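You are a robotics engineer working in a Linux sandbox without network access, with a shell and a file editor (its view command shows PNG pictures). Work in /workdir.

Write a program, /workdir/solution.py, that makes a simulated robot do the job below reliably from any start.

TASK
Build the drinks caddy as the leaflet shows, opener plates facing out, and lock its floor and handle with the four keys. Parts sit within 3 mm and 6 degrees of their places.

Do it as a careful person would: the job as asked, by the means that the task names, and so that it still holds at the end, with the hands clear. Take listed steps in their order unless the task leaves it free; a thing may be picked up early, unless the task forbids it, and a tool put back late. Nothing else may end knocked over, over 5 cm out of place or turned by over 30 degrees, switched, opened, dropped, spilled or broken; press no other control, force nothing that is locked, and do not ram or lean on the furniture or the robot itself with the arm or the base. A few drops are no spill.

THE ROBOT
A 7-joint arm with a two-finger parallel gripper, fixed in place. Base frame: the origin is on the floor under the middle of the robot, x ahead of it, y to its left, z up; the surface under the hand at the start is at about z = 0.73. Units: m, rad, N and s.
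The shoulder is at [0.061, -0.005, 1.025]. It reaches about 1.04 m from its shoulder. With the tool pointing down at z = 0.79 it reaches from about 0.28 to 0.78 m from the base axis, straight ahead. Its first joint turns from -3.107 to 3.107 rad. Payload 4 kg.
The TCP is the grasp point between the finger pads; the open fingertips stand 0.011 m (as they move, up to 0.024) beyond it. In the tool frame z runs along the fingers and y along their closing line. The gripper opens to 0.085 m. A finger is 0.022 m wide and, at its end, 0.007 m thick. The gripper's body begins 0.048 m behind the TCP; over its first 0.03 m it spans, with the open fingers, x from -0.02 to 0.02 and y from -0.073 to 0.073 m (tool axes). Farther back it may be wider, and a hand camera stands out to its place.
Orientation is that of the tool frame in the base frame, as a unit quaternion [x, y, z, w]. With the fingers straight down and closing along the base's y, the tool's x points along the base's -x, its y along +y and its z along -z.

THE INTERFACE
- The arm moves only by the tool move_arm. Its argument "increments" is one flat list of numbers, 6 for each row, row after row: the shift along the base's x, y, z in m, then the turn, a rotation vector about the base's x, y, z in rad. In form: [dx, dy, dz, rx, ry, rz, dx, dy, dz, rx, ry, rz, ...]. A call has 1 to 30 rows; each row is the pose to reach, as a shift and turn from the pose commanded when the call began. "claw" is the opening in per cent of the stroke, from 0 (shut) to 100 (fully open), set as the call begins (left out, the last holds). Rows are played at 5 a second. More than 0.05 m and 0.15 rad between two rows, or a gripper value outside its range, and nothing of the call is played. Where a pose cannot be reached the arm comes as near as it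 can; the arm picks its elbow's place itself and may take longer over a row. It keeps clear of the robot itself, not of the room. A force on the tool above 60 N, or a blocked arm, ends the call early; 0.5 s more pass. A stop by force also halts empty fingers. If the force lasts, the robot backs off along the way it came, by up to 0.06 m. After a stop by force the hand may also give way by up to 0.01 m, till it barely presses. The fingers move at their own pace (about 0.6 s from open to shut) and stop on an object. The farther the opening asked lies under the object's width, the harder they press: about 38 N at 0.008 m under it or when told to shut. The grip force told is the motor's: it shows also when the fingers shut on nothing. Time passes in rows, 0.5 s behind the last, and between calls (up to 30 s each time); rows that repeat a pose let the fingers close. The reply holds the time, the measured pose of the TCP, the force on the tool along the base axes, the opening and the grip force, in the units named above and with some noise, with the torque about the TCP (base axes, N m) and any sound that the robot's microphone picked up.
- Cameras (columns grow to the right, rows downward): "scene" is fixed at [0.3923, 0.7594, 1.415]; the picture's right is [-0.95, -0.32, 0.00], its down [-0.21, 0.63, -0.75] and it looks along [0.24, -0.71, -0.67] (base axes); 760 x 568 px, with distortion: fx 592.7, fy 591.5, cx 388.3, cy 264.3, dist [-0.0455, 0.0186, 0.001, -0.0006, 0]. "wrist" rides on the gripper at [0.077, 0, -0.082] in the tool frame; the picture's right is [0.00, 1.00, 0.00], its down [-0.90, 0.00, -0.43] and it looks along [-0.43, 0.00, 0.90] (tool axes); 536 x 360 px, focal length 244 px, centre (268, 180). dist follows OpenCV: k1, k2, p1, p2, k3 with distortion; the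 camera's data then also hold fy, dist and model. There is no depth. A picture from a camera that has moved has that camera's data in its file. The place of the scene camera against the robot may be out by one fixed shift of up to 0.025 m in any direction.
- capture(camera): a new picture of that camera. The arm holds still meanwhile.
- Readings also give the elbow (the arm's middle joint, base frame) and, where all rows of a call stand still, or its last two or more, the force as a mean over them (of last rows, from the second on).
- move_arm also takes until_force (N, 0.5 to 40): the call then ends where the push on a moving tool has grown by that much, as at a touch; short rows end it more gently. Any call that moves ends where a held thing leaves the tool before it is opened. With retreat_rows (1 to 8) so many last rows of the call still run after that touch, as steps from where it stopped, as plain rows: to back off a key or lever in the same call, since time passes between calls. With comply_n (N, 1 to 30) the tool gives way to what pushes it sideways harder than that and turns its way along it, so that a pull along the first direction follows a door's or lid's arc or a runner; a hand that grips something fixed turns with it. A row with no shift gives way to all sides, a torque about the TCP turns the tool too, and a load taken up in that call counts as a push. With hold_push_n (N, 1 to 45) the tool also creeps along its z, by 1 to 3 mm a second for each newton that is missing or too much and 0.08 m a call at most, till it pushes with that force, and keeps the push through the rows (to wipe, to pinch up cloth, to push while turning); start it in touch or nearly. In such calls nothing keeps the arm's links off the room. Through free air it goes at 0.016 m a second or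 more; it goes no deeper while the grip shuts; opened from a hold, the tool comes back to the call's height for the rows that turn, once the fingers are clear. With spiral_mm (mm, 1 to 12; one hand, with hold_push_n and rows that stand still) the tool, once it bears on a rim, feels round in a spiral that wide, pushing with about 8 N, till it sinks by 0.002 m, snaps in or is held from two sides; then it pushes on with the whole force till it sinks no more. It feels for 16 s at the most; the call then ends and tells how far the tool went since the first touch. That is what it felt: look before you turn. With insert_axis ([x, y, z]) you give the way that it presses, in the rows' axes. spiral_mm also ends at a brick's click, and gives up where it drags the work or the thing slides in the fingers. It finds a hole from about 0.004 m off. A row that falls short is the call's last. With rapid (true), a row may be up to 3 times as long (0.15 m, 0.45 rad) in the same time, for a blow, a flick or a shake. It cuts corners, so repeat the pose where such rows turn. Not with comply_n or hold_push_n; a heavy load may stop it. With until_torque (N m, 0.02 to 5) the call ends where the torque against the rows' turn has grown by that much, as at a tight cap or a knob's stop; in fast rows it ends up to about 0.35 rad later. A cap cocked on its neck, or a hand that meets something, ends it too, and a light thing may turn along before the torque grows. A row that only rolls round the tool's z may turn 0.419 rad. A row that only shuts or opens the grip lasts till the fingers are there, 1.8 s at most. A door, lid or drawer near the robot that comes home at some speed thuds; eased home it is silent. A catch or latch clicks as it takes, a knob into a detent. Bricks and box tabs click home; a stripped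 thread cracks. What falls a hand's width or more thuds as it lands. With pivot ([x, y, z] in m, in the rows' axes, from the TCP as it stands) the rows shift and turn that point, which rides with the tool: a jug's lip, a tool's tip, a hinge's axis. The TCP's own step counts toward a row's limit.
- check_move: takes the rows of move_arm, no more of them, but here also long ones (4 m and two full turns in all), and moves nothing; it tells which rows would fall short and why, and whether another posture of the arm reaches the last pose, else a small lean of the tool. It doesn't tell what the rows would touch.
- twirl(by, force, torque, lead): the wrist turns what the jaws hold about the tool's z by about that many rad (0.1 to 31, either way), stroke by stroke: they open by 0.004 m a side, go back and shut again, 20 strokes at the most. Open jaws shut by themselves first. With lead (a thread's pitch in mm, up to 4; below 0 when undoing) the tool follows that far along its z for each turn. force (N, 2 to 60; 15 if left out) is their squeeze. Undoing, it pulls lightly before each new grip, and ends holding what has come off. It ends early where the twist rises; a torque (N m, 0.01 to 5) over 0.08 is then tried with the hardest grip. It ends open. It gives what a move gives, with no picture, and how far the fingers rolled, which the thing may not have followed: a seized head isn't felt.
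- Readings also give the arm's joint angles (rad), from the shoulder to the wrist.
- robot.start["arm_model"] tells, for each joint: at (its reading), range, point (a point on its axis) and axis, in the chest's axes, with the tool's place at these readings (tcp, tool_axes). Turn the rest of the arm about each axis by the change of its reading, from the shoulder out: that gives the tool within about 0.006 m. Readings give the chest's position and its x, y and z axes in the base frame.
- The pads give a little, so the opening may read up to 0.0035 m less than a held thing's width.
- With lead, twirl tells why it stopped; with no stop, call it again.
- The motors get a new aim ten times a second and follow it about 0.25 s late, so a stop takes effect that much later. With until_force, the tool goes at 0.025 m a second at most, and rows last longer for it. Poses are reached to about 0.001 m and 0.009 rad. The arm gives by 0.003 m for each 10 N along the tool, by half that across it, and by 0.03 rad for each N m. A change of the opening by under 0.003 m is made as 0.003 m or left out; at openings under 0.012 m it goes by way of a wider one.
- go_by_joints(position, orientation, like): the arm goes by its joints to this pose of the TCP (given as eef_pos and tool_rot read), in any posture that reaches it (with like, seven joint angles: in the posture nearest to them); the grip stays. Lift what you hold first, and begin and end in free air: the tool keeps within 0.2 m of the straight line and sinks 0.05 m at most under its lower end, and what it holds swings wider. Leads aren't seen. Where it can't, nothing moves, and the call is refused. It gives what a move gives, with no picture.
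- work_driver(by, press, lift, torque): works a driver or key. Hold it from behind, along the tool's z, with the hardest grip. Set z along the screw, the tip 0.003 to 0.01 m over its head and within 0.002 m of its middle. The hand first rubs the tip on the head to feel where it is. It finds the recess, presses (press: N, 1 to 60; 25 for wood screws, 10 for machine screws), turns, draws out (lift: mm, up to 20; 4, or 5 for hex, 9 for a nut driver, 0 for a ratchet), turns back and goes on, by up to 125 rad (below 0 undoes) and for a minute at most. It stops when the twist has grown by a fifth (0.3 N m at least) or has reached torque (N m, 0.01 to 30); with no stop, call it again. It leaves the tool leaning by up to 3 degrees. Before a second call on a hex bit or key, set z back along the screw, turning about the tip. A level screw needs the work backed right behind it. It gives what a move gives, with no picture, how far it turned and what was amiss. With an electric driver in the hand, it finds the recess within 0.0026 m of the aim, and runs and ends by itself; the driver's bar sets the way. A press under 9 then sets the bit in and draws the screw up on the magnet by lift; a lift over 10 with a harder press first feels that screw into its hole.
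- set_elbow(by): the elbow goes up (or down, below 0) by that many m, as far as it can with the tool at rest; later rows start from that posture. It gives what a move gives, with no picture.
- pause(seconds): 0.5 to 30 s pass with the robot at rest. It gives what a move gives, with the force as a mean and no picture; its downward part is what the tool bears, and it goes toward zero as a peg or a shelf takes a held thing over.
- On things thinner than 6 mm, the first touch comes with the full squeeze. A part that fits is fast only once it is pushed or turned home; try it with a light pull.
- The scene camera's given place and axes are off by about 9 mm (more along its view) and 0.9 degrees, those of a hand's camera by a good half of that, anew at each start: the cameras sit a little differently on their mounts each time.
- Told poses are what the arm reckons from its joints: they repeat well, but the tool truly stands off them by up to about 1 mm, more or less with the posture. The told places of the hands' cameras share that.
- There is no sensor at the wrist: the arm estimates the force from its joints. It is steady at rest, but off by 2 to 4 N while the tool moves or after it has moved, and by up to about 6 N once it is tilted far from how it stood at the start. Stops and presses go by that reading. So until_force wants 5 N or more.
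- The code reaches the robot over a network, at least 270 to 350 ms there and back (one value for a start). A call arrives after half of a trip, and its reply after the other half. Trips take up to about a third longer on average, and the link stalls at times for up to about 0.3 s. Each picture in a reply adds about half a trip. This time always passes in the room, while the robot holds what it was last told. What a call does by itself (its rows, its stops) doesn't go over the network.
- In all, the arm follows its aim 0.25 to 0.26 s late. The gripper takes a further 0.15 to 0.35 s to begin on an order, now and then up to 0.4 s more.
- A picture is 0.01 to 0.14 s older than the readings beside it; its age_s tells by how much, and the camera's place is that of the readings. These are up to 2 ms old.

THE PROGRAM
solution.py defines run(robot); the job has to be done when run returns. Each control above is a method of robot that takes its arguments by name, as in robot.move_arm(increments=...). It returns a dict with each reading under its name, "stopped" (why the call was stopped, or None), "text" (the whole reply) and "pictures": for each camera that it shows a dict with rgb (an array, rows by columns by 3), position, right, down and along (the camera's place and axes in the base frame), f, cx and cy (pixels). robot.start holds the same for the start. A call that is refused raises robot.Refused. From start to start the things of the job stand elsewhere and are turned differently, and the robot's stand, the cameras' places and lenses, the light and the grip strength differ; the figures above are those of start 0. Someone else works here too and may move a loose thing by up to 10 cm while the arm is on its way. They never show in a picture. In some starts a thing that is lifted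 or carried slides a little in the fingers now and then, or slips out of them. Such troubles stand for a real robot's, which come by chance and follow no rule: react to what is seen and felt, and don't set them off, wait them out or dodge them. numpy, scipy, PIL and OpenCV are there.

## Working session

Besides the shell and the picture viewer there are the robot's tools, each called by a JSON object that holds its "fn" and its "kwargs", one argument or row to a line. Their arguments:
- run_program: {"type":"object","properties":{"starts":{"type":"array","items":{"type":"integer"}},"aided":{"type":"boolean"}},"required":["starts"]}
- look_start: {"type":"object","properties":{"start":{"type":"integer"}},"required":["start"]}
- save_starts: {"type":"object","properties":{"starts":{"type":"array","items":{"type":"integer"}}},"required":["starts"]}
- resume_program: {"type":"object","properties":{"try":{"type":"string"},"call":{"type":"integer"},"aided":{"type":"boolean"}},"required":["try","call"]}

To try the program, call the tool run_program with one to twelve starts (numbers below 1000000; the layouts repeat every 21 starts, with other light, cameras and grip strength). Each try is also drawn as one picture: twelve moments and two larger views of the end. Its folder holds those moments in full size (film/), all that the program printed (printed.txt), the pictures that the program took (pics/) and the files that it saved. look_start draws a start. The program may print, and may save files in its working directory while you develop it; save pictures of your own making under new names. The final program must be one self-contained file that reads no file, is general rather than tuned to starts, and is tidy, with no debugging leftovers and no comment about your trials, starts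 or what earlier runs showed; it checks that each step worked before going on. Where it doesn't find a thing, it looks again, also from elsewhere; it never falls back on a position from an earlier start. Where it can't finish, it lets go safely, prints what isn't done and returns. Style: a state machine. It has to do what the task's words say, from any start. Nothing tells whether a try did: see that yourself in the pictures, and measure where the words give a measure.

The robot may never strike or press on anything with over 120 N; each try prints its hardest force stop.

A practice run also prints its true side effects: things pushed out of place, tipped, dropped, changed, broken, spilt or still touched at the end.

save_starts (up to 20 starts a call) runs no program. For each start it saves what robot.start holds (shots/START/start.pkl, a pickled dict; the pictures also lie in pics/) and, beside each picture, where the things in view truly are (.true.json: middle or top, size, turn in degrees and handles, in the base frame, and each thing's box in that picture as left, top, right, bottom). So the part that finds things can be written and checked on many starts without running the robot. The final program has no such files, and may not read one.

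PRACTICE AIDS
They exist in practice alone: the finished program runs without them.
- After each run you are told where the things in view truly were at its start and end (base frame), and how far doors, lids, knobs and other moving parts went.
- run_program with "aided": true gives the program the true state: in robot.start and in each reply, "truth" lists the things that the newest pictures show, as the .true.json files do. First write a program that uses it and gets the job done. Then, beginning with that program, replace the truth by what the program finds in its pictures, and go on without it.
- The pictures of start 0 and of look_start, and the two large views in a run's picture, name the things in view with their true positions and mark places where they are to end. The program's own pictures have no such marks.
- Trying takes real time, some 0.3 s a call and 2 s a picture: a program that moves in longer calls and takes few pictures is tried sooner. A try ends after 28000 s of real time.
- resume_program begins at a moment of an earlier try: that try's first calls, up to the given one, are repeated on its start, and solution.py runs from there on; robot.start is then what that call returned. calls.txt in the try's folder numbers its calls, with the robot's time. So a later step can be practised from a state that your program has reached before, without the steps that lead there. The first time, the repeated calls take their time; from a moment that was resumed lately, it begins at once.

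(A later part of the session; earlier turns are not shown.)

```bash
cd /workdir && wc -l src/*.py && cat src/a_geometry.py
```

```text
   405 src/a_geometry.py
   255 src/b_vision.py
   211 src/c_arm.py
   433 src/d_plan.py
   371 src/e_find.py
   652 src/f_job.py
  2327 total
"""Builds the drinks caddy in the order of its leaflet.

The hand camera finds the parts, and models of their edges are laid on its pictures to measure them.
`Job` is the state machine. It surveys the table, and then goes round

    choose -> approach -> take -> lift -> carry -> align -> insert -> release -> check

for each step: two ends, two floor keys, two sides, two dividers, the handle and its two keys.
The ends and the handle have states of their own for going in. Whatever goes amiss leads to
`recover`, which backs out, so that the table is surveyed anew and the work taken up from there.

Poses are 4 x 4 matrices in metres; sizes and offsets are in millimetres, and most angles in degrees.
"""

from contextlib import suppress
from copy import copy
from functools import lru_cache, partial
from itertools import chain, product

import cv2
import numpy as np
from scipy.ndimage import gaussian_filter1d
from scipy.spatial import ConvexHull
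from scipy.spatial.transform import Rotation

MM = 0.001
DEG = np.pi / 180
TABLE = 0.73


# ---------------------------------------------------------------- poses

def turn(vector):
    return Rotation.from_rotvec(vector).as_matrix()


def pose(position=(0, 0, 0), rotation=None):
    out = np.eye(4)
    out[:3, 3] = position
    if rotation is not None:
        out[:3, :3] = rotation
    return out


def shift(x=0.0, y=0.0, z=0.0):
    """A translation given in millimetres."""
    return pose((x * MM, y * MM, z * MM))


def spin(x=0.0, y=0.0, z=0.0):
    """A rotation vector given in degrees."""
    return pose(rotation=turn(np.array([x, y, z]) * DEG))


def on_table(x, y, yaw):
    return pose((x, y, TABLE), turn([0, 0, yaw]))


def inv(a):
    return pose(-a[:3, :3].T @ a[:3, 3], a[:3, :3].T)


def apply(a, points):
    return np.asarray(points) @ a[:3, :3].T + a[:3, 3]


def from_step(step):
    return pose(step[:3], turn(step[3:6]))


def to_step(a):
    return np.r_[a[:3, 3], Rotation.from_matrix(a[:3, :3]).as_rotvec()]


def step_between(a, b):
    """Shift and turn, in base axes, that lead from pose a to pose b."""
    return np.r_[b[:3, 3] - a[:3, 3], Rotation.from_matrix(b[:3, :3] @ a[:3, :3].T).as_rotvec()]


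def stepped(a, step):
    return pose(a[:3, 3] + step[:3], turn(step[3:]) @ a[:3, :3])


def apart(a, b):
    """Distance in millimetres and angle in degrees between two poses."""
    step = step_between(a, b)
    return np.linalg.norm(step[:3]) / MM, np.linalg.norm(step[3:]) / DEG


def heading(a):
    return np.arctan2(a[1, 0], a[0, 0])


def levelled(a, height=TABLE):
    """The upright pose at a given height that is nearest to a."""
    return pose((a[0, 3], a[1, 3], height), turn([0, 0, heading(a)]))


def wrap(angle):
    return (angle + np.pi) % (2 * np.pi) - np.pi


def between(a, b, length, angle):
    """Evenly spaced poses after a, up to and including b."""
    step = step_between(a, b)
    count = int(np.ceil(max(np.linalg.norm(step[:3]) / length, np.linalg.norm(step[3:]) / angle, 1)))
    return [stepped(a, step * (k + 1) / count) for k in range(count)]


# ---------------------------------------------------------------- shapes

def rectangle(u0, u1, v0, v1):
    return [(u0, v0), (u1, v0), (u1, v1), (u0, v1)]


def mirrored(half):
    """A whole outline from its right half, which is listed from bottom to top."""
    return list(half) + [(-u, v) for u, v in half[::-1]]


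class Shape:
    """Convex solids for hiding and collisions, and the edges that a camera can see.

    Outlines are in millimetres, counter-clockwise in the two axes that follow `axis`."""

    def __init__(self):
        self.solids, self.edges = [], []

    @staticmethod
    def _lift(axis, flat, height):
        return np.roll(np.r_[height, flat], axis)

    def solid(self, axis, outline, low, high, spacing=7.0):
        ring = cv2.convexHull(np.array(outline, np.float32))[:, 0].astype(float)
        up = self._lift(axis, (0, 0), 1.0)
        planes, points = [np.r_[up, high * MM], np.r_[-up, -low * MM]], []
        for a, b in zip(ring, np.roll(ring, -1, 0)):
            normal = np.array([b[1] - a[1], a[0] - b[0]]) / np.linalg.norm(b - a)
            planes.append(np.r_[self._lift(axis, normal, 0), normal @ a * MM])
            for p, q in (((a, low), (b, low)), ((a, high), (b, high)), ((a, low), (a, high))):
                p, q = self._lift(axis, *p), self._lift(axis, *q)
                points.append(np.linspace(p, q, int(np.linalg.norm(q - p) / spacing) + 2) * MM)
        self.solids.append((np.array(planes), np.vstack(points)))
        return self

    def edge(self, a, b, face, other):
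        self.edges.append((np.array(a) * MM, np.array(b) * MM, face, other))
        return self

    def rim(self, axis, outline, low, high, faces=(-1, 1), corners=True):
        """The edges of an extruded outline; a clockwise outline is a hole."""
        ring = np.array(outline, float)
        up = self._lift(axis, (0, 0), 1.0)
        runs = np.roll(ring, -1, 0) - ring
        normals = [self._lift(axis, np.array([r[1], -r[0]]) / np.linalg.norm(r), 0) for r in runs]
        for k, a in enumerate(ring):
            for face in faces:
                level = high if face > 0 else low
                self.edge(self._lift(axis, a, level), self._lift(axis, a + runs[k], level), face * up, normals[k])
            bend = np.cross(normals[k - 1], normals[k]) @ up
            if corners and bend > 0.25:
                self.edge(self._lift(axis, a, low), self._lift(axis, a, high), normals[k - 1], normals[k])
        return self

    def hole(self, axis, outline, low, high):
        return self.rim(axis, outline[::-1], low, high, corners=False)

    def block(self, axis, outline, low, high):
        return self.solid(axis, outline, low, high).rim(axis, outline, low, high)


def floor_shape():
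    """Origin on the table under the middle; x runs along the tenons."""
    shape = Shape().solid(2, rectangle(-68, 68, -80, 80), 12, 24).solid(2, rectangle(-112, 112, -25, 25), 12, 24)
    shape.solid(2, rectangle(-62, 62, -76, 76), 0, 12)
    shape.rim(2, mirrored([(68, -80), (68, -25), (112, -25), (112, 25), (68, 25), (68, 80)]), 12, 24)
    for x in (-92.5, 92.5):
        shape.hole(2, rectangle(x - 6.1, x + 6.1, -6.1, 6.1), 12, 24)
    return shape


def end_shape():
    """Origin in the middle of the foot; the opener plate faces +x, the grooves -x."""
    peak = [(64, 100), (28, 201), (20, 212)]
    shape = Shape().solid(0, rectangle(-80, 80, 0, 100), -9, 9).solid(0, mirrored(peak), -9, 9)
    shape.solid(0, rectangle(-17, 17, 116, 150), 9, 11.5)
    shape.rim(0, mirrored([(80, 0), (80, 100)] + peak), -9, 9)
    shape.hole(0, rectangle(-13.7, 13.7, 172.3, 191.7), -9, 9)
    return shape


def groove_shape():
    """The top of an end's shoulder, with the mouth of a groove that opens toward -x."""
    outline = [(-9, -8), (9, -8), (9, 8), (-9, 8), (-9, 4.4), (-0.5, 4.4), (-0.5, -4.4), (-9, -4.4)]
    return Shape().solid(2, rectangle(-9, 9, -8, 8), -1, 0).rim(2, outline, -1, 0, (1,), False)


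def board_shape(thickness, half):
    """A standing board: x across its faces, y along it, origin in the middle of its foot."""
    length, height = np.max(half, 0)
    shape = Shape().solid(0, rectangle(-length, length, 0, height), -thickness / 2, thickness / 2)
    return shape.rim(0, mirrored(half), -thickness / 2, thickness / 2)


def handle_shape():
    shape = Shape().block(2, rectangle(-112, 112, -13, 13), 0, 18)
    for x in (-92.5, 92.5):
        shape.hole(2, rectangle(x - 6.1, x + 6.1, -6.1, 6.1), 0, 18)
    return shape


def key_shape():
    """Origin at the tip of the shank; the head is long in y."""
    shape = Shape().solid(0, rectangle(-14, 14, 22, 42), -5.5, 5.5, 4).solid(0, rectangle(-5.5, 5.5, 0, 22), -5.5, 5.5, 4)
    shape.rim(0, rectangle(-14, 14, 22, 42), -5.5, 5.5)
    for x in (-1, 1):
        for y in (-1, 1):
            shape.edge((5.5 * x, 5.5 * y, 2), (5.5 * x, 5.5 * y, 22), np.array([x, 0, 0]), np.array([0, y, 0]))
    return shape


def key_block_shape():
    shape = Shape().block(2, rectangle(-88, 88, -18, 18), 0, 24)
    for x in (-66, -22, 22, 66):
        shape.hole(2, rectangle(x - 6.3, x + 6.3, -6.3, 6.3), 0, 24)
    return shape


def leaflet_shape():
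    """Origin in the middle of the lower edge; the sheet leans back toward +x."""
    shape = Shape().solid(1, [(0, 0), (265, 186), (0, 193)], -210, 210, 12)
    face, back = np.array([-0.819, 0, 0.574]), np.array([0.819, 0, -0.574])
    corners = [(0, -210, 0), (0, 210, 0), (186, 210, 265), (186, -210, 265)]
    for a, b in zip(corners, corners[1:] + corners[:1]):
        shape.edge(a, b, face, back)
    return shape


SHAPES = {
    "floor": floor_shape(),
    "end": end_shape(),
    "groove": groove_shape(),
    "side": board_shape(8, [(75, 0), (75, 72), (3.5, 72), (3.5, 48)]),
    "cross divider": board_shape(6, [(67.5, 0), (67.5, 24), (76.5, 24), (76.5, 0), (84, 0), (84, 48), (3.5, 48), (3.5, 24)]),
    "short divider": board_shape(6, [(3.5, 24), (3.5, 0), (67, 0), (67, 48)]),
    "handle": handle_shape(),
    "key": key_shape(),
    "rack": Shape().block(2, rectangle(-73.5, 73.5, -55, 55), 0, 26),
    "key block": key_block_shape(),
    "leaflet": leaflet_shape(),
}
RACK_SLOTS = {"end": shift(-52, 0, 8), "side": shift(4, 0, 8), "divider": shift(56, 0, 8)}


def resting(kind, *turns):
    """The poses in which a part rests on the table, over the origin: upright, then after each of some turns."""
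    points = np.vstack([points for _, points in SHAPES[kind].solids])
    poses = [np.eye(4)]
    for turned in turns:
        low, high = apply(turned, points).min(0), apply(turned, points).max(0)
        poses.append(pose(-np.r_[(low + high)[:2] / 2, low[2]]) @ turned)
    return poses


BOARDS = ("side", "cross divider", "short divider")
RESTS = {kind: resting(kind) for kind in SHAPES}
RESTS.update({kind: resting(kind, spin(x=90), spin(y=90), spin(x=180)) for kind in BOARDS + ("key",)})
RESTS.update({"handle": resting("handle", spin(y=90), spin(x=90)), "end": resting("end", spin(y=90), spin(y=-90))})
# For each rest, the one that is a quarter turn nearer to upright.
NEXT_REST = {"key": (0, 0, 0, 2), "handle": (0, 0, 1), "end": (0, 0, 0), **{kind: (0, 0, 1, 1) for kind in BOARDS}}
HALF_TURN = spin(z=180)


def flips(kind):
    """The turns that leave a part the same."""
    return [np.eye(4)] + [HALF_TURN] * (kind not in ("end", "floor"))


def nearest_rest(thing):
    """The number of the rest that a thing is nearest to, and that rest's pose."""
    rests = [(k, rest @ flip) for k, rest in enumerate(RESTS[thing.kind]) for flip in flips(thing.kind)]
    return max(rests, key=lambda rest: rest[1][2, :3] @ thing.place[2, :3])


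def lean(thing, rest):
    """The angle in degrees by which a thing is tipped out of one of its rests."""
    cosine = max((RESTS[thing.kind][rest] @ flip)[2, :3] @ thing.place[2, :3] for flip in flips(thing.kind))
    return np.arccos(np.clip(cosine, -1, 1)) / DEG


def is_fallen(thing):
    return lean(thing, 0) > 5


def settled(thing, level):
    """The pose in which a thing comes to rest on some level."""
    rest = nearest_rest(thing)[1]
    return levelled(thing.place @ inv(rest), level) @ rest


class Thing:
    def __init__(self, kind, place, shape=None):
        self.kind, self.place, self.shape = kind, place, shape or SHAPES[kind]
        self.parkings = 0


class Solids:
    """The convex solids of several things, gathered in one frame."""

    def __init__(self, things):
        self.planes, self.points = [], []
        for thing in things:
            for planes, points in thing.shape.solids:
                normals = planes[:, :3] @ thing.place[:3, :3].T
                self.planes.append(np.c_[normals, planes[:, 3] + normals @ thing.place[:3, 3]])
                self.points.append(apply(thing.place, points))
        self.cloud = np.vstack(self.points + [np.zeros((0, 3))])
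        self.low = np.array([p.min(0) for p in self.points]).reshape(-1, 3)
        self.high = np.array([p.max(0) for p in self.points]).reshape(-1, 3)

    def hide(self, points, eye, grow):
        """Which points lie behind a solid, seen from the eye."""
        if not self.planes or not len(points):
            return np.zeros(len(points), bool)
        planes = np.vstack(self.planes)
        first = np.cumsum([0] + [len(p) for p in self.planes[:-1]])
        height = points @ planes[:, :3].T - planes[:, 3] - grow
        slope = (eye - points) @ planes[:, :3].T
        slope[np.abs(slope) < 1e-9] = 1e-9
        cross = -height / slope
        enter = np.maximum.reduceat(np.where(slope < 0, cross, 0), first, 1)
        leave = np.minimum.reduceat(np.where(slope > 0, cross, 1), first, 1)
        return (np.maximum(enter, 0) < np.minimum(leave, 1)).any(1)

    def gap(self, other, place, reach=0.02):
        """The least distance, up to `reach`, to another set of solids that stands at `place`."""
        best = reach
        if not self.planes:
            return best
        middle = apply(place, (other.low + other.high) / 2)
        half = (other.high - other.low) / 2 @ np.abs(place[:3, :3]).T
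        spread = np.maximum(self.low[:, None] - (middle + half), (middle - half) - self.high[:, None]).max(2)
        back = inv(place)
        for i, k in zip(*np.nonzero(spread < reach)):
            if spread[i, k] < best:
                for planes, points in ((self.planes[i], apply(place, other.points[k])),
                                       (other.planes[k], apply(back, self.points[i]))):
                    best = min(best, (points @ planes[:, :3].T - planes[:, 3]).max(1).min())
        return best


# ---------------------------------------------------------------- the hand

FULL_OPENING = 85.2
OCTAGON = np.array([(np.cos(a), np.sin(a)) for a in (np.arange(8) + 0.5) * np.pi / 4]) * 1.08
CAMERA_MOUNT = pose((0.0769, 0, -0.0803), turn([0, -25.5 * DEG, 0]) @ turn([0, 0, np.pi / 2]))


def finger_swing(opening):
    """How far the finger links are swung in, and how far the tips stand beyond the TCP (mm)."""
    out = 37 - (FULL_OPENING - opening) / 2
    return np.arcsin(37 / 57.5) - np.arcsin(out / 57.5), np.sqrt(57.5 ** 2 - out ** 2) - 33


def finger_shape(opening):
    swing, tip = finger_swing(opening)
    half = opening / 2
    knuckle = (30.6 + 31.5 * np.cos(swing) + 4.1 * np.sin(swing), -83.5 + 31.5 * np.sin(swing) - 4.1 * np.cos(swing))
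    shape = Shape()
    for side in (-1, 1):
        def sided(outline):
            return np.array(outline) * (side, 1)

        def links(pivots):
            return sided(np.vstack([np.array(p) + 6.3 * OCTAGON for p in pivots]))

        shape.solid(0, sided(rectangle(half, half + 7, tip - 38, tip)), -11, 11, 4)
        shape.solid(0, sided(rectangle(half + 6, half + 14, tip - 38, tip - 8)), -11, 11, 5)
        shape.solid(0, links([(half + 7.5, tip - 42), (half + 25.5, tip - 46), knuckle, (30.6, -83.5)]), -14, 14)
        shape.solid(0, links([(half + 7.5, tip - 44.5), (13.2, -77.5)]), -19.5, 19.5)
    shape.solid(0, [(-22, -63), (22, -63), (40, -82), (40, -100), (-40, -100), (-40, -82)], -20, 20)
    for side in (-1, 1):
        inner, ahead, back = np.array([0, -side, 0]), np.array([0, 0, 1]), np.array([-1, 0, 0])
        shape.edge((-10, side * half, tip), (10, side * half, tip), inner, ahead)
        shape.edge((-11, side * half, tip - 2), (-11, side * half, tip - 30), inner, back)
        shape.edge((11, side * (half + 0.5), tip), (11, side * (half + 6), tip), -back, ahead)
    return shape


def hand_shape(opening):
    shape = finger_shape(opening)
    shape.solid(2, 39 * OCTAGON, -190, -96, 10).solid(2, 48 * OCTAGON, -350, -190, 20)
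    shape.solid(2, rectangle(-55, -33, -18, 18), -124, -83)
    shape.solid(1, [(-90, 63), (-80, 90), (-108, 102), (-135, 40), (-124, 38)], -16, 16)
    shape.solid(2, rectangle(35, 80, -49, 49), -168, -135, 10)
    return shape


def grasp(point, toward, tilt, roll=0.0, opening=28.0):
    """The tool's pose over an upright part, with the middle of the fingertips at `point` (mm).

    The camera stands toward the bearing `toward`; `tilt` swings the fingertips to the camera's
    side and `roll` swings them along the closing line (all in degrees)."""
    return (shift(*point) @ spin(z=toward) @ spin(y=-tilt) @ spin(x=180 + roll)
            @ shift(z=-finger_swing(opening)[1]))
```

```bash
cd /workdir && cat src/b_vision.py
```

```text
# ---------------------------------------------------------------- pictures and edge fitting

class Lens:
    """Corrections to the hand camera's told pose and focal length."""

    def __init__(self):
        self.mount, self.zoom = np.eye(4), 1.0


class View:
    """One picture of the hand camera; the fingers and any `held` things (in the tool's frame) hide a part of it."""

    def __init__(self, picture, opening, lens, held=()):
        self.rgb = picture["rgb"].astype(np.float32)
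        axes = np.c_[picture["right"], picture["down"], picture["along"]]
        self.told = pose(picture["position"], Rotation.from_matrix(axes).as_matrix())
        self.tool = self.told @ inv(CAMERA_MOUNT)
        self.focal, self.centre = picture["f"], np.array([picture["cx"], picture["cy"]])
        self.hand = Thing("hand", self.tool, finger_shape(opening))
        self.blinds = Solids([self.hand] + [Thing(t.kind, self.tool @ t.place) for t in held])
        self.lens = lens

    @property
    def camera(self):
        return self.told @ self.lens.mount

    def project(self, points):
        local = apply(inv(self.camera), points)
        return local[:, :2] / np.maximum(local[:, 2:], 1e-3) * self.focal * self.lens.zoom + self.centre

    def inside(self, pixels, border=3):
        size = np.array(self.rgb.shape[1::-1])
        return ((pixels > border) & (pixels < size - 1 - border)).all(1)

    def sees(self, points, others=None):
        eye = self.camera[:3, 3]
        seen = self.inside(self.project(points))
        seen[seen] = ~self.blinds.hide(points[seen], eye, 1.2 * MM)
        if others is not None:
            seen[seen] = ~others.hide(points[seen], eye, -0.4 * MM)
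        return seen

    def read(self, pixels, image=None):
        """The picture's values at a two-dimensional array of pixel positions."""
        pixels = pixels.astype(np.float32)
        return cv2.remap(self.rgb if image is None else image, pixels[..., 0], pixels[..., 1],
                         cv2.INTER_LINEAR, borderMode=cv2.BORDER_REPLICATE)


class Samples:
    """Points on the visible edges of some things, with the picture's contrast across each."""

    STEP, GAMMA = 0.5, 2.4

    def __init__(self, view, things, others, reach, spacing=3.0):
        self.view, self.reach = view, reach
        play = (0.3 if len(things) > 1 else 0.1) * MM
        eye = view.camera[:3, 3]
        points, runs, labels = [np.zeros((0, 3))], [np.zeros((0, 3))], [np.zeros(0, int)]
        for thing in things:
            local_eye = apply(inv(thing.place), eye)
            for a, b, face, other in thing.shape.edges:
                if max(face @ (local_eye - a), other @ (local_eye - a)) <= 0:
                    continue
                ends = apply(thing.place, [a, b])
                length = min(np.linalg.norm(np.subtract(*view.project(ends))), 400)
                if length > 4:
                    along = np.linspace(1.8 / length, 1 - 1.8 / length, max(int(length / spacing), 1))
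                    points.append(ends[0] + along[:, None] * (ends[1] - ends[0]))
                    runs.append(np.tile((b - a) @ thing.place[:3, :3].T / np.linalg.norm(b - a), (len(along), 1)))
                    labels.append(np.full(len(along), len(labels)))
        points, runs, labels = np.vstack(points), np.vstack(runs), np.concatenate(labels)
        if things[0].kind == "hand":
            seen = view.inside(view.project(points))
        else:
            seen = view.sees(points, Solids(things))
            seen[seen] = ~others.hide(points[seen], eye, 0.2 * MM)
        self.points, labels = points[seen], labels[seen]
        self.count = len(self.points)
        if not self.count:
            return
        self.pixels = view.project(self.points)
        tangent = view.project(self.points + runs[seen] * MM) - self.pixels
        tangent /= np.linalg.norm(tangent, axis=1, keepdims=True)
        self.normal = tangent[:, ::-1] * (1, -1)
        self.weight = 1 / np.maximum(np.bincount(labels)[labels] / 6, 1) / self._crowding(tangent, labels)
        self.play = play * view.focal / np.linalg.norm(self.points - eye, axis=1)
        self._scan(tangent)

    def _crowding(self, tangent, labels):
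        """Parallel edges that lie close together in the picture disturb each other."""
        offset = self.pixels[None] - self.pixels[:, None]
        across = np.abs((offset * self.normal[:, None]).sum(2))
        along = np.abs((offset * tangent[:, None]).sum(2))
        near = (across < 2.8) & (along < 3) & (labels[None] != labels[:, None]) & (np.abs(tangent @ tangent.T) > 0.9)
        return np.where(near.any(1), 6.0, 1.0)

    def _scan(self, tangent):
        self.offsets = np.arange(-self.reach - 3, self.reach + 3.01, self.STEP)
        line = self.pixels[:, None] + self.offsets[None, :, None] * self.normal[:, None]
        colour = sum(self.view.read(line + k * tangent[:, None]) for k in (-1.2, 0, 1.2)) / 3
        level = gaussian_filter1d(colour.mean(2), 2 / self.STEP, axis=1, mode="nearest")
        self.contrast = self._steepness(colour) / (level + 40)
        sharp = self._steepness(255 * (colour / 255) ** self.GAMMA)
        left, middle, right = sharp[:, :-2], sharp[:, 1:-1], sharp[:, 2:]
        peak = (middle > left) & (middle >= right) & (self.contrast[:, 1:-1] > 0.022)
        self.peak_at = self.offsets[1:-1] + self.STEP * 0.5 * (left - right) / np.minimum(left - 2 * middle + right, -1e-6)
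        self.peak_size = np.where(peak, np.minimum(self.contrast[:, 1:-1] / 0.09, 1.0), 0)

    def _steepness(self, colour):
        slope = gaussian_filter1d(colour, 0.7 / self.STEP, axis=1, order=1, mode="nearest") / self.STEP
        return np.linalg.norm(2 * slope - slope.mean(2, keepdims=True), axis=2) / np.sqrt(3)

    def camera_motion(self):
        """Pixels of movement across the edges for a movement of the points in the camera's frame."""
        local = apply(inv(self.view.camera), self.points)
        scale = self.view.focal / local[:, 2:]
        return local, np.c_[self.normal, -(self.normal * local[:, :2]).sum(1) / local[:, 2]] * scale

    def motion(self, frame):
        """The same for a step (shift and turn) of the things in the axes of `frame`."""
        gradient = self.camera_motion()[1] @ self.view.camera[:3, :3].T @ frame[:3, :3]
        return np.c_[gradient, np.cross(apply(inv(frame), self.points), gradient)]

    def lens_motion(self):
        """The same for a step of the camera on its mount and a change of its focal length."""
        local, gradient = self.camera_motion()
        return np.c_[-gradient, -np.cross(local, gradient), ((self.pixels - self.view.centre) * self.normal).sum(1)]

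    def match(self, predicted, width):
        """For each sample the edge nearest to its predicted offset, and the trust in it."""
        trust = self.peak_size * np.exp(-0.5 * (self.peak_at - predicted[:, None]) ** 2 / (width ** 2 + self.play[:, None] ** 2))
        best = trust.argmax(1)
        rows = np.arange(self.count)
        return self.peak_at[rows, best], trust[rows, best]

    def votes(self, motion, steps):
        """How well each of many steps lays the samples on edges."""
        support = np.minimum(self.contrast / 0.09, 1.0)
        support = support - 0.5 * gaussian_filter1d(support, 2.5 / self.STEP, axis=1, mode="nearest")
        index = np.rint((motion @ steps.T - self.offsets[0]) / self.STEP).astype(int)
        index = np.clip(index, 0, len(self.offsets) - 1)
        return np.sqrt(self.weight) @ np.take_along_axis(support, index, 1)


def solve(groups, motions, prior, start, widths):
    """Robust least squares for a step that lays the samples on the picture's edges.

    `prior` holds the step's standard deviations, `start` the part of it already taken."""
    step = np.zeros(len(prior))
    for width in widths:
        normal = np.diag(1 / prior ** 2)
        right = -start / prior ** 2
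        for group, motion in zip(groups, motions):
            found, trust = group.match(motion @ step, width)
            weighted = motion.T * (trust * group.weight / (0.25 ** 2 + 4 * group.play ** 2))
            normal = normal + weighted @ motion
            right = right + weighted @ found
        step = np.linalg.solve(normal, right)
    return step


class Fit:
    """Lays a rigid group of things on the edges in some pictures, beginning from the step `seed`.

    `prior` gives how far the group may be off, in the axes of `frame` (mm and degrees);
    `search` maps up to three of these six freedoms to a range that is tried throughout."""

    UNIT = np.array([MM] * 3 + [DEG] * 3)

    def __init__(self, views, things, others, frame, prior, search=None, seed=(0,) * 6):
        self.views, self.things, self.others, self.frame = views, things, others, frame
        self.score, self.count, self.move = 0.0, 0, np.eye(4)
        self._advance(np.array(seed) * self.UNIT)
        if search:
            self._search(search)
        taken = np.zeros(6)
        for widths in ((1.5, 1.2, 1.0), (0.9, 0.7, 0.6, 0.6)):
            groups = self._sample(3)
            if not groups:
                return
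            motions = [g.motion(self.move @ frame) for g in groups]
            step = solve(groups, motions, np.array(prior) * self.UNIT, taken, widths)
            taken += step
            self._advance(step)
        hits = [g.match(m @ step, 0.8)[1] > 0.2 for g, m in zip(groups, motions)]
        weights = np.sqrt(np.concatenate([g.weight for g in groups]))
        self.count = len(weights)
        self.score = weights @ np.concatenate(hits) / (weights.sum() + 1)

    @property
    def offset(self):
        """The whole step in millimetres and degrees."""
        return to_step(inv(self.frame) @ self.move @ self.frame) / self.UNIT

    def moved(self):
        return [Thing(t.kind, from_step(to_step(self.move @ t.place)), t.shape) for t in self.things]

    def adopt(self):
        """Moves things that stand on the table to their new places, at the heights they had."""
        for thing, moved in zip(self.things, self.moved()):
            step = step_between(thing.place, moved.place) * (1, 1, 0, 0, 0, 1)
            thing.place = from_step(to_step(stepped(thing.place, step)))

    def _advance(self, step):
        self.move = self.move @ self.frame @ from_step(step) @ inv(self.frame)

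    def _sample(self, reach, spacing=3.0):
        groups = [Samples(view, self.moved(), self.others, reach, spacing) for view in self.views]
        return [g for g in groups if g.count]

    def _search(self, search):
        groups, frame = self._sample(1, 5.0), self.move @ self.frame
        if not groups:
            return
        speed = np.percentile(np.abs(np.vstack([g.motion(frame) for g in groups])), 90, axis=0) * self.UNIT
        spans = {axis: span * speed[axis] for axis, span in search.items()}
        lines = [np.linspace(-span, span, 2 * int(np.clip(np.ceil(spans[axis]), 1, 12)) + 1) * self.UNIT[axis]
                 for axis, span in search.items()]
        steps = np.zeros((np.prod([len(line) for line in lines]), 6))
        steps[:, list(search)] = np.stack(np.meshgrid(*lines), -1).reshape(-1, len(lines))
        groups = self._sample(int(min(sum(spans.values()), 45)) + 1, 5.0)
        self._advance(steps[sum(g.votes(g.motion(frame), steps) for g in groups).argmax()])


def fit_on_table(views, things, others, seeds=((0,) * 6,)):
    """The best fit of things that can only have slid and turned on the table."""
    frame, others = levelled(things[0].place), Solids(others)
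    prior = [4, 4, 0.1 if things[0].kind == "key" else 0.5, 0.03, 0.03, 3]
    fits = [Fit(views, things, others, frame, prior, search, seed) for seed in seeds for search in (None, {0: 6, 1: 6, 5: 4})]
    return max(fits, key=lambda fit: fit.score - 0.04 * (fit is not fits[0]))


def calibrate(views, floor, others):
    """Corrects the views' lens and the floor's place together; returns the share of edges met."""
    prior = np.r_[np.array([5, 5, 9, 1, 1, 1]) * Fit.UNIT, 0.005, np.array([30, 30, 0.15, 0.05, 0.05, 10]) * Fit.UNIT]
    lens, others = views[0].lens, Solids(others)
    total = np.r_[to_step(lens.mount), lens.zoom - 1, np.zeros(6)]
    for reach, widths in ((12, (6, 5, 4, 3)), (6, (3, 2, 1.5)), (3, (1.2, 0.8)), (3, (0.7, 0.6, 0.6))):
        groups = [g for g in (Samples(view, [floor], others, reach) for view in views) if g.count]
        motions = [np.c_[g.lens_motion(), g.motion(floor.place)] for g in groups]
        step = solve(groups, motions, prior, total, widths)
        total += step
        floor.place = floor.place @ from_step(step[7:])
        lens.mount, lens.zoom = from_step(total[:6]), 1 + total[6]
    floor.place = levelled(floor.place)
    return np.mean(np.concatenate([g.match(m @ step, 0.8)[1] > 0.2 for g, m in zip(groups, motions)]))


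def centre_fingers(views):
    """Shifts the lens sideways so that the fingers are seen where they are."""
    fits = [Fit([view], [view.hand], None, view.tool, [0.01, 3, 0.01, 0.01, 0.01, 0.01], {1: 3}) for view in views]
    views[0].lens.mount = shift(-np.median([fit.offset[1] for fit in fits])) @ views[0].lens.mount
```

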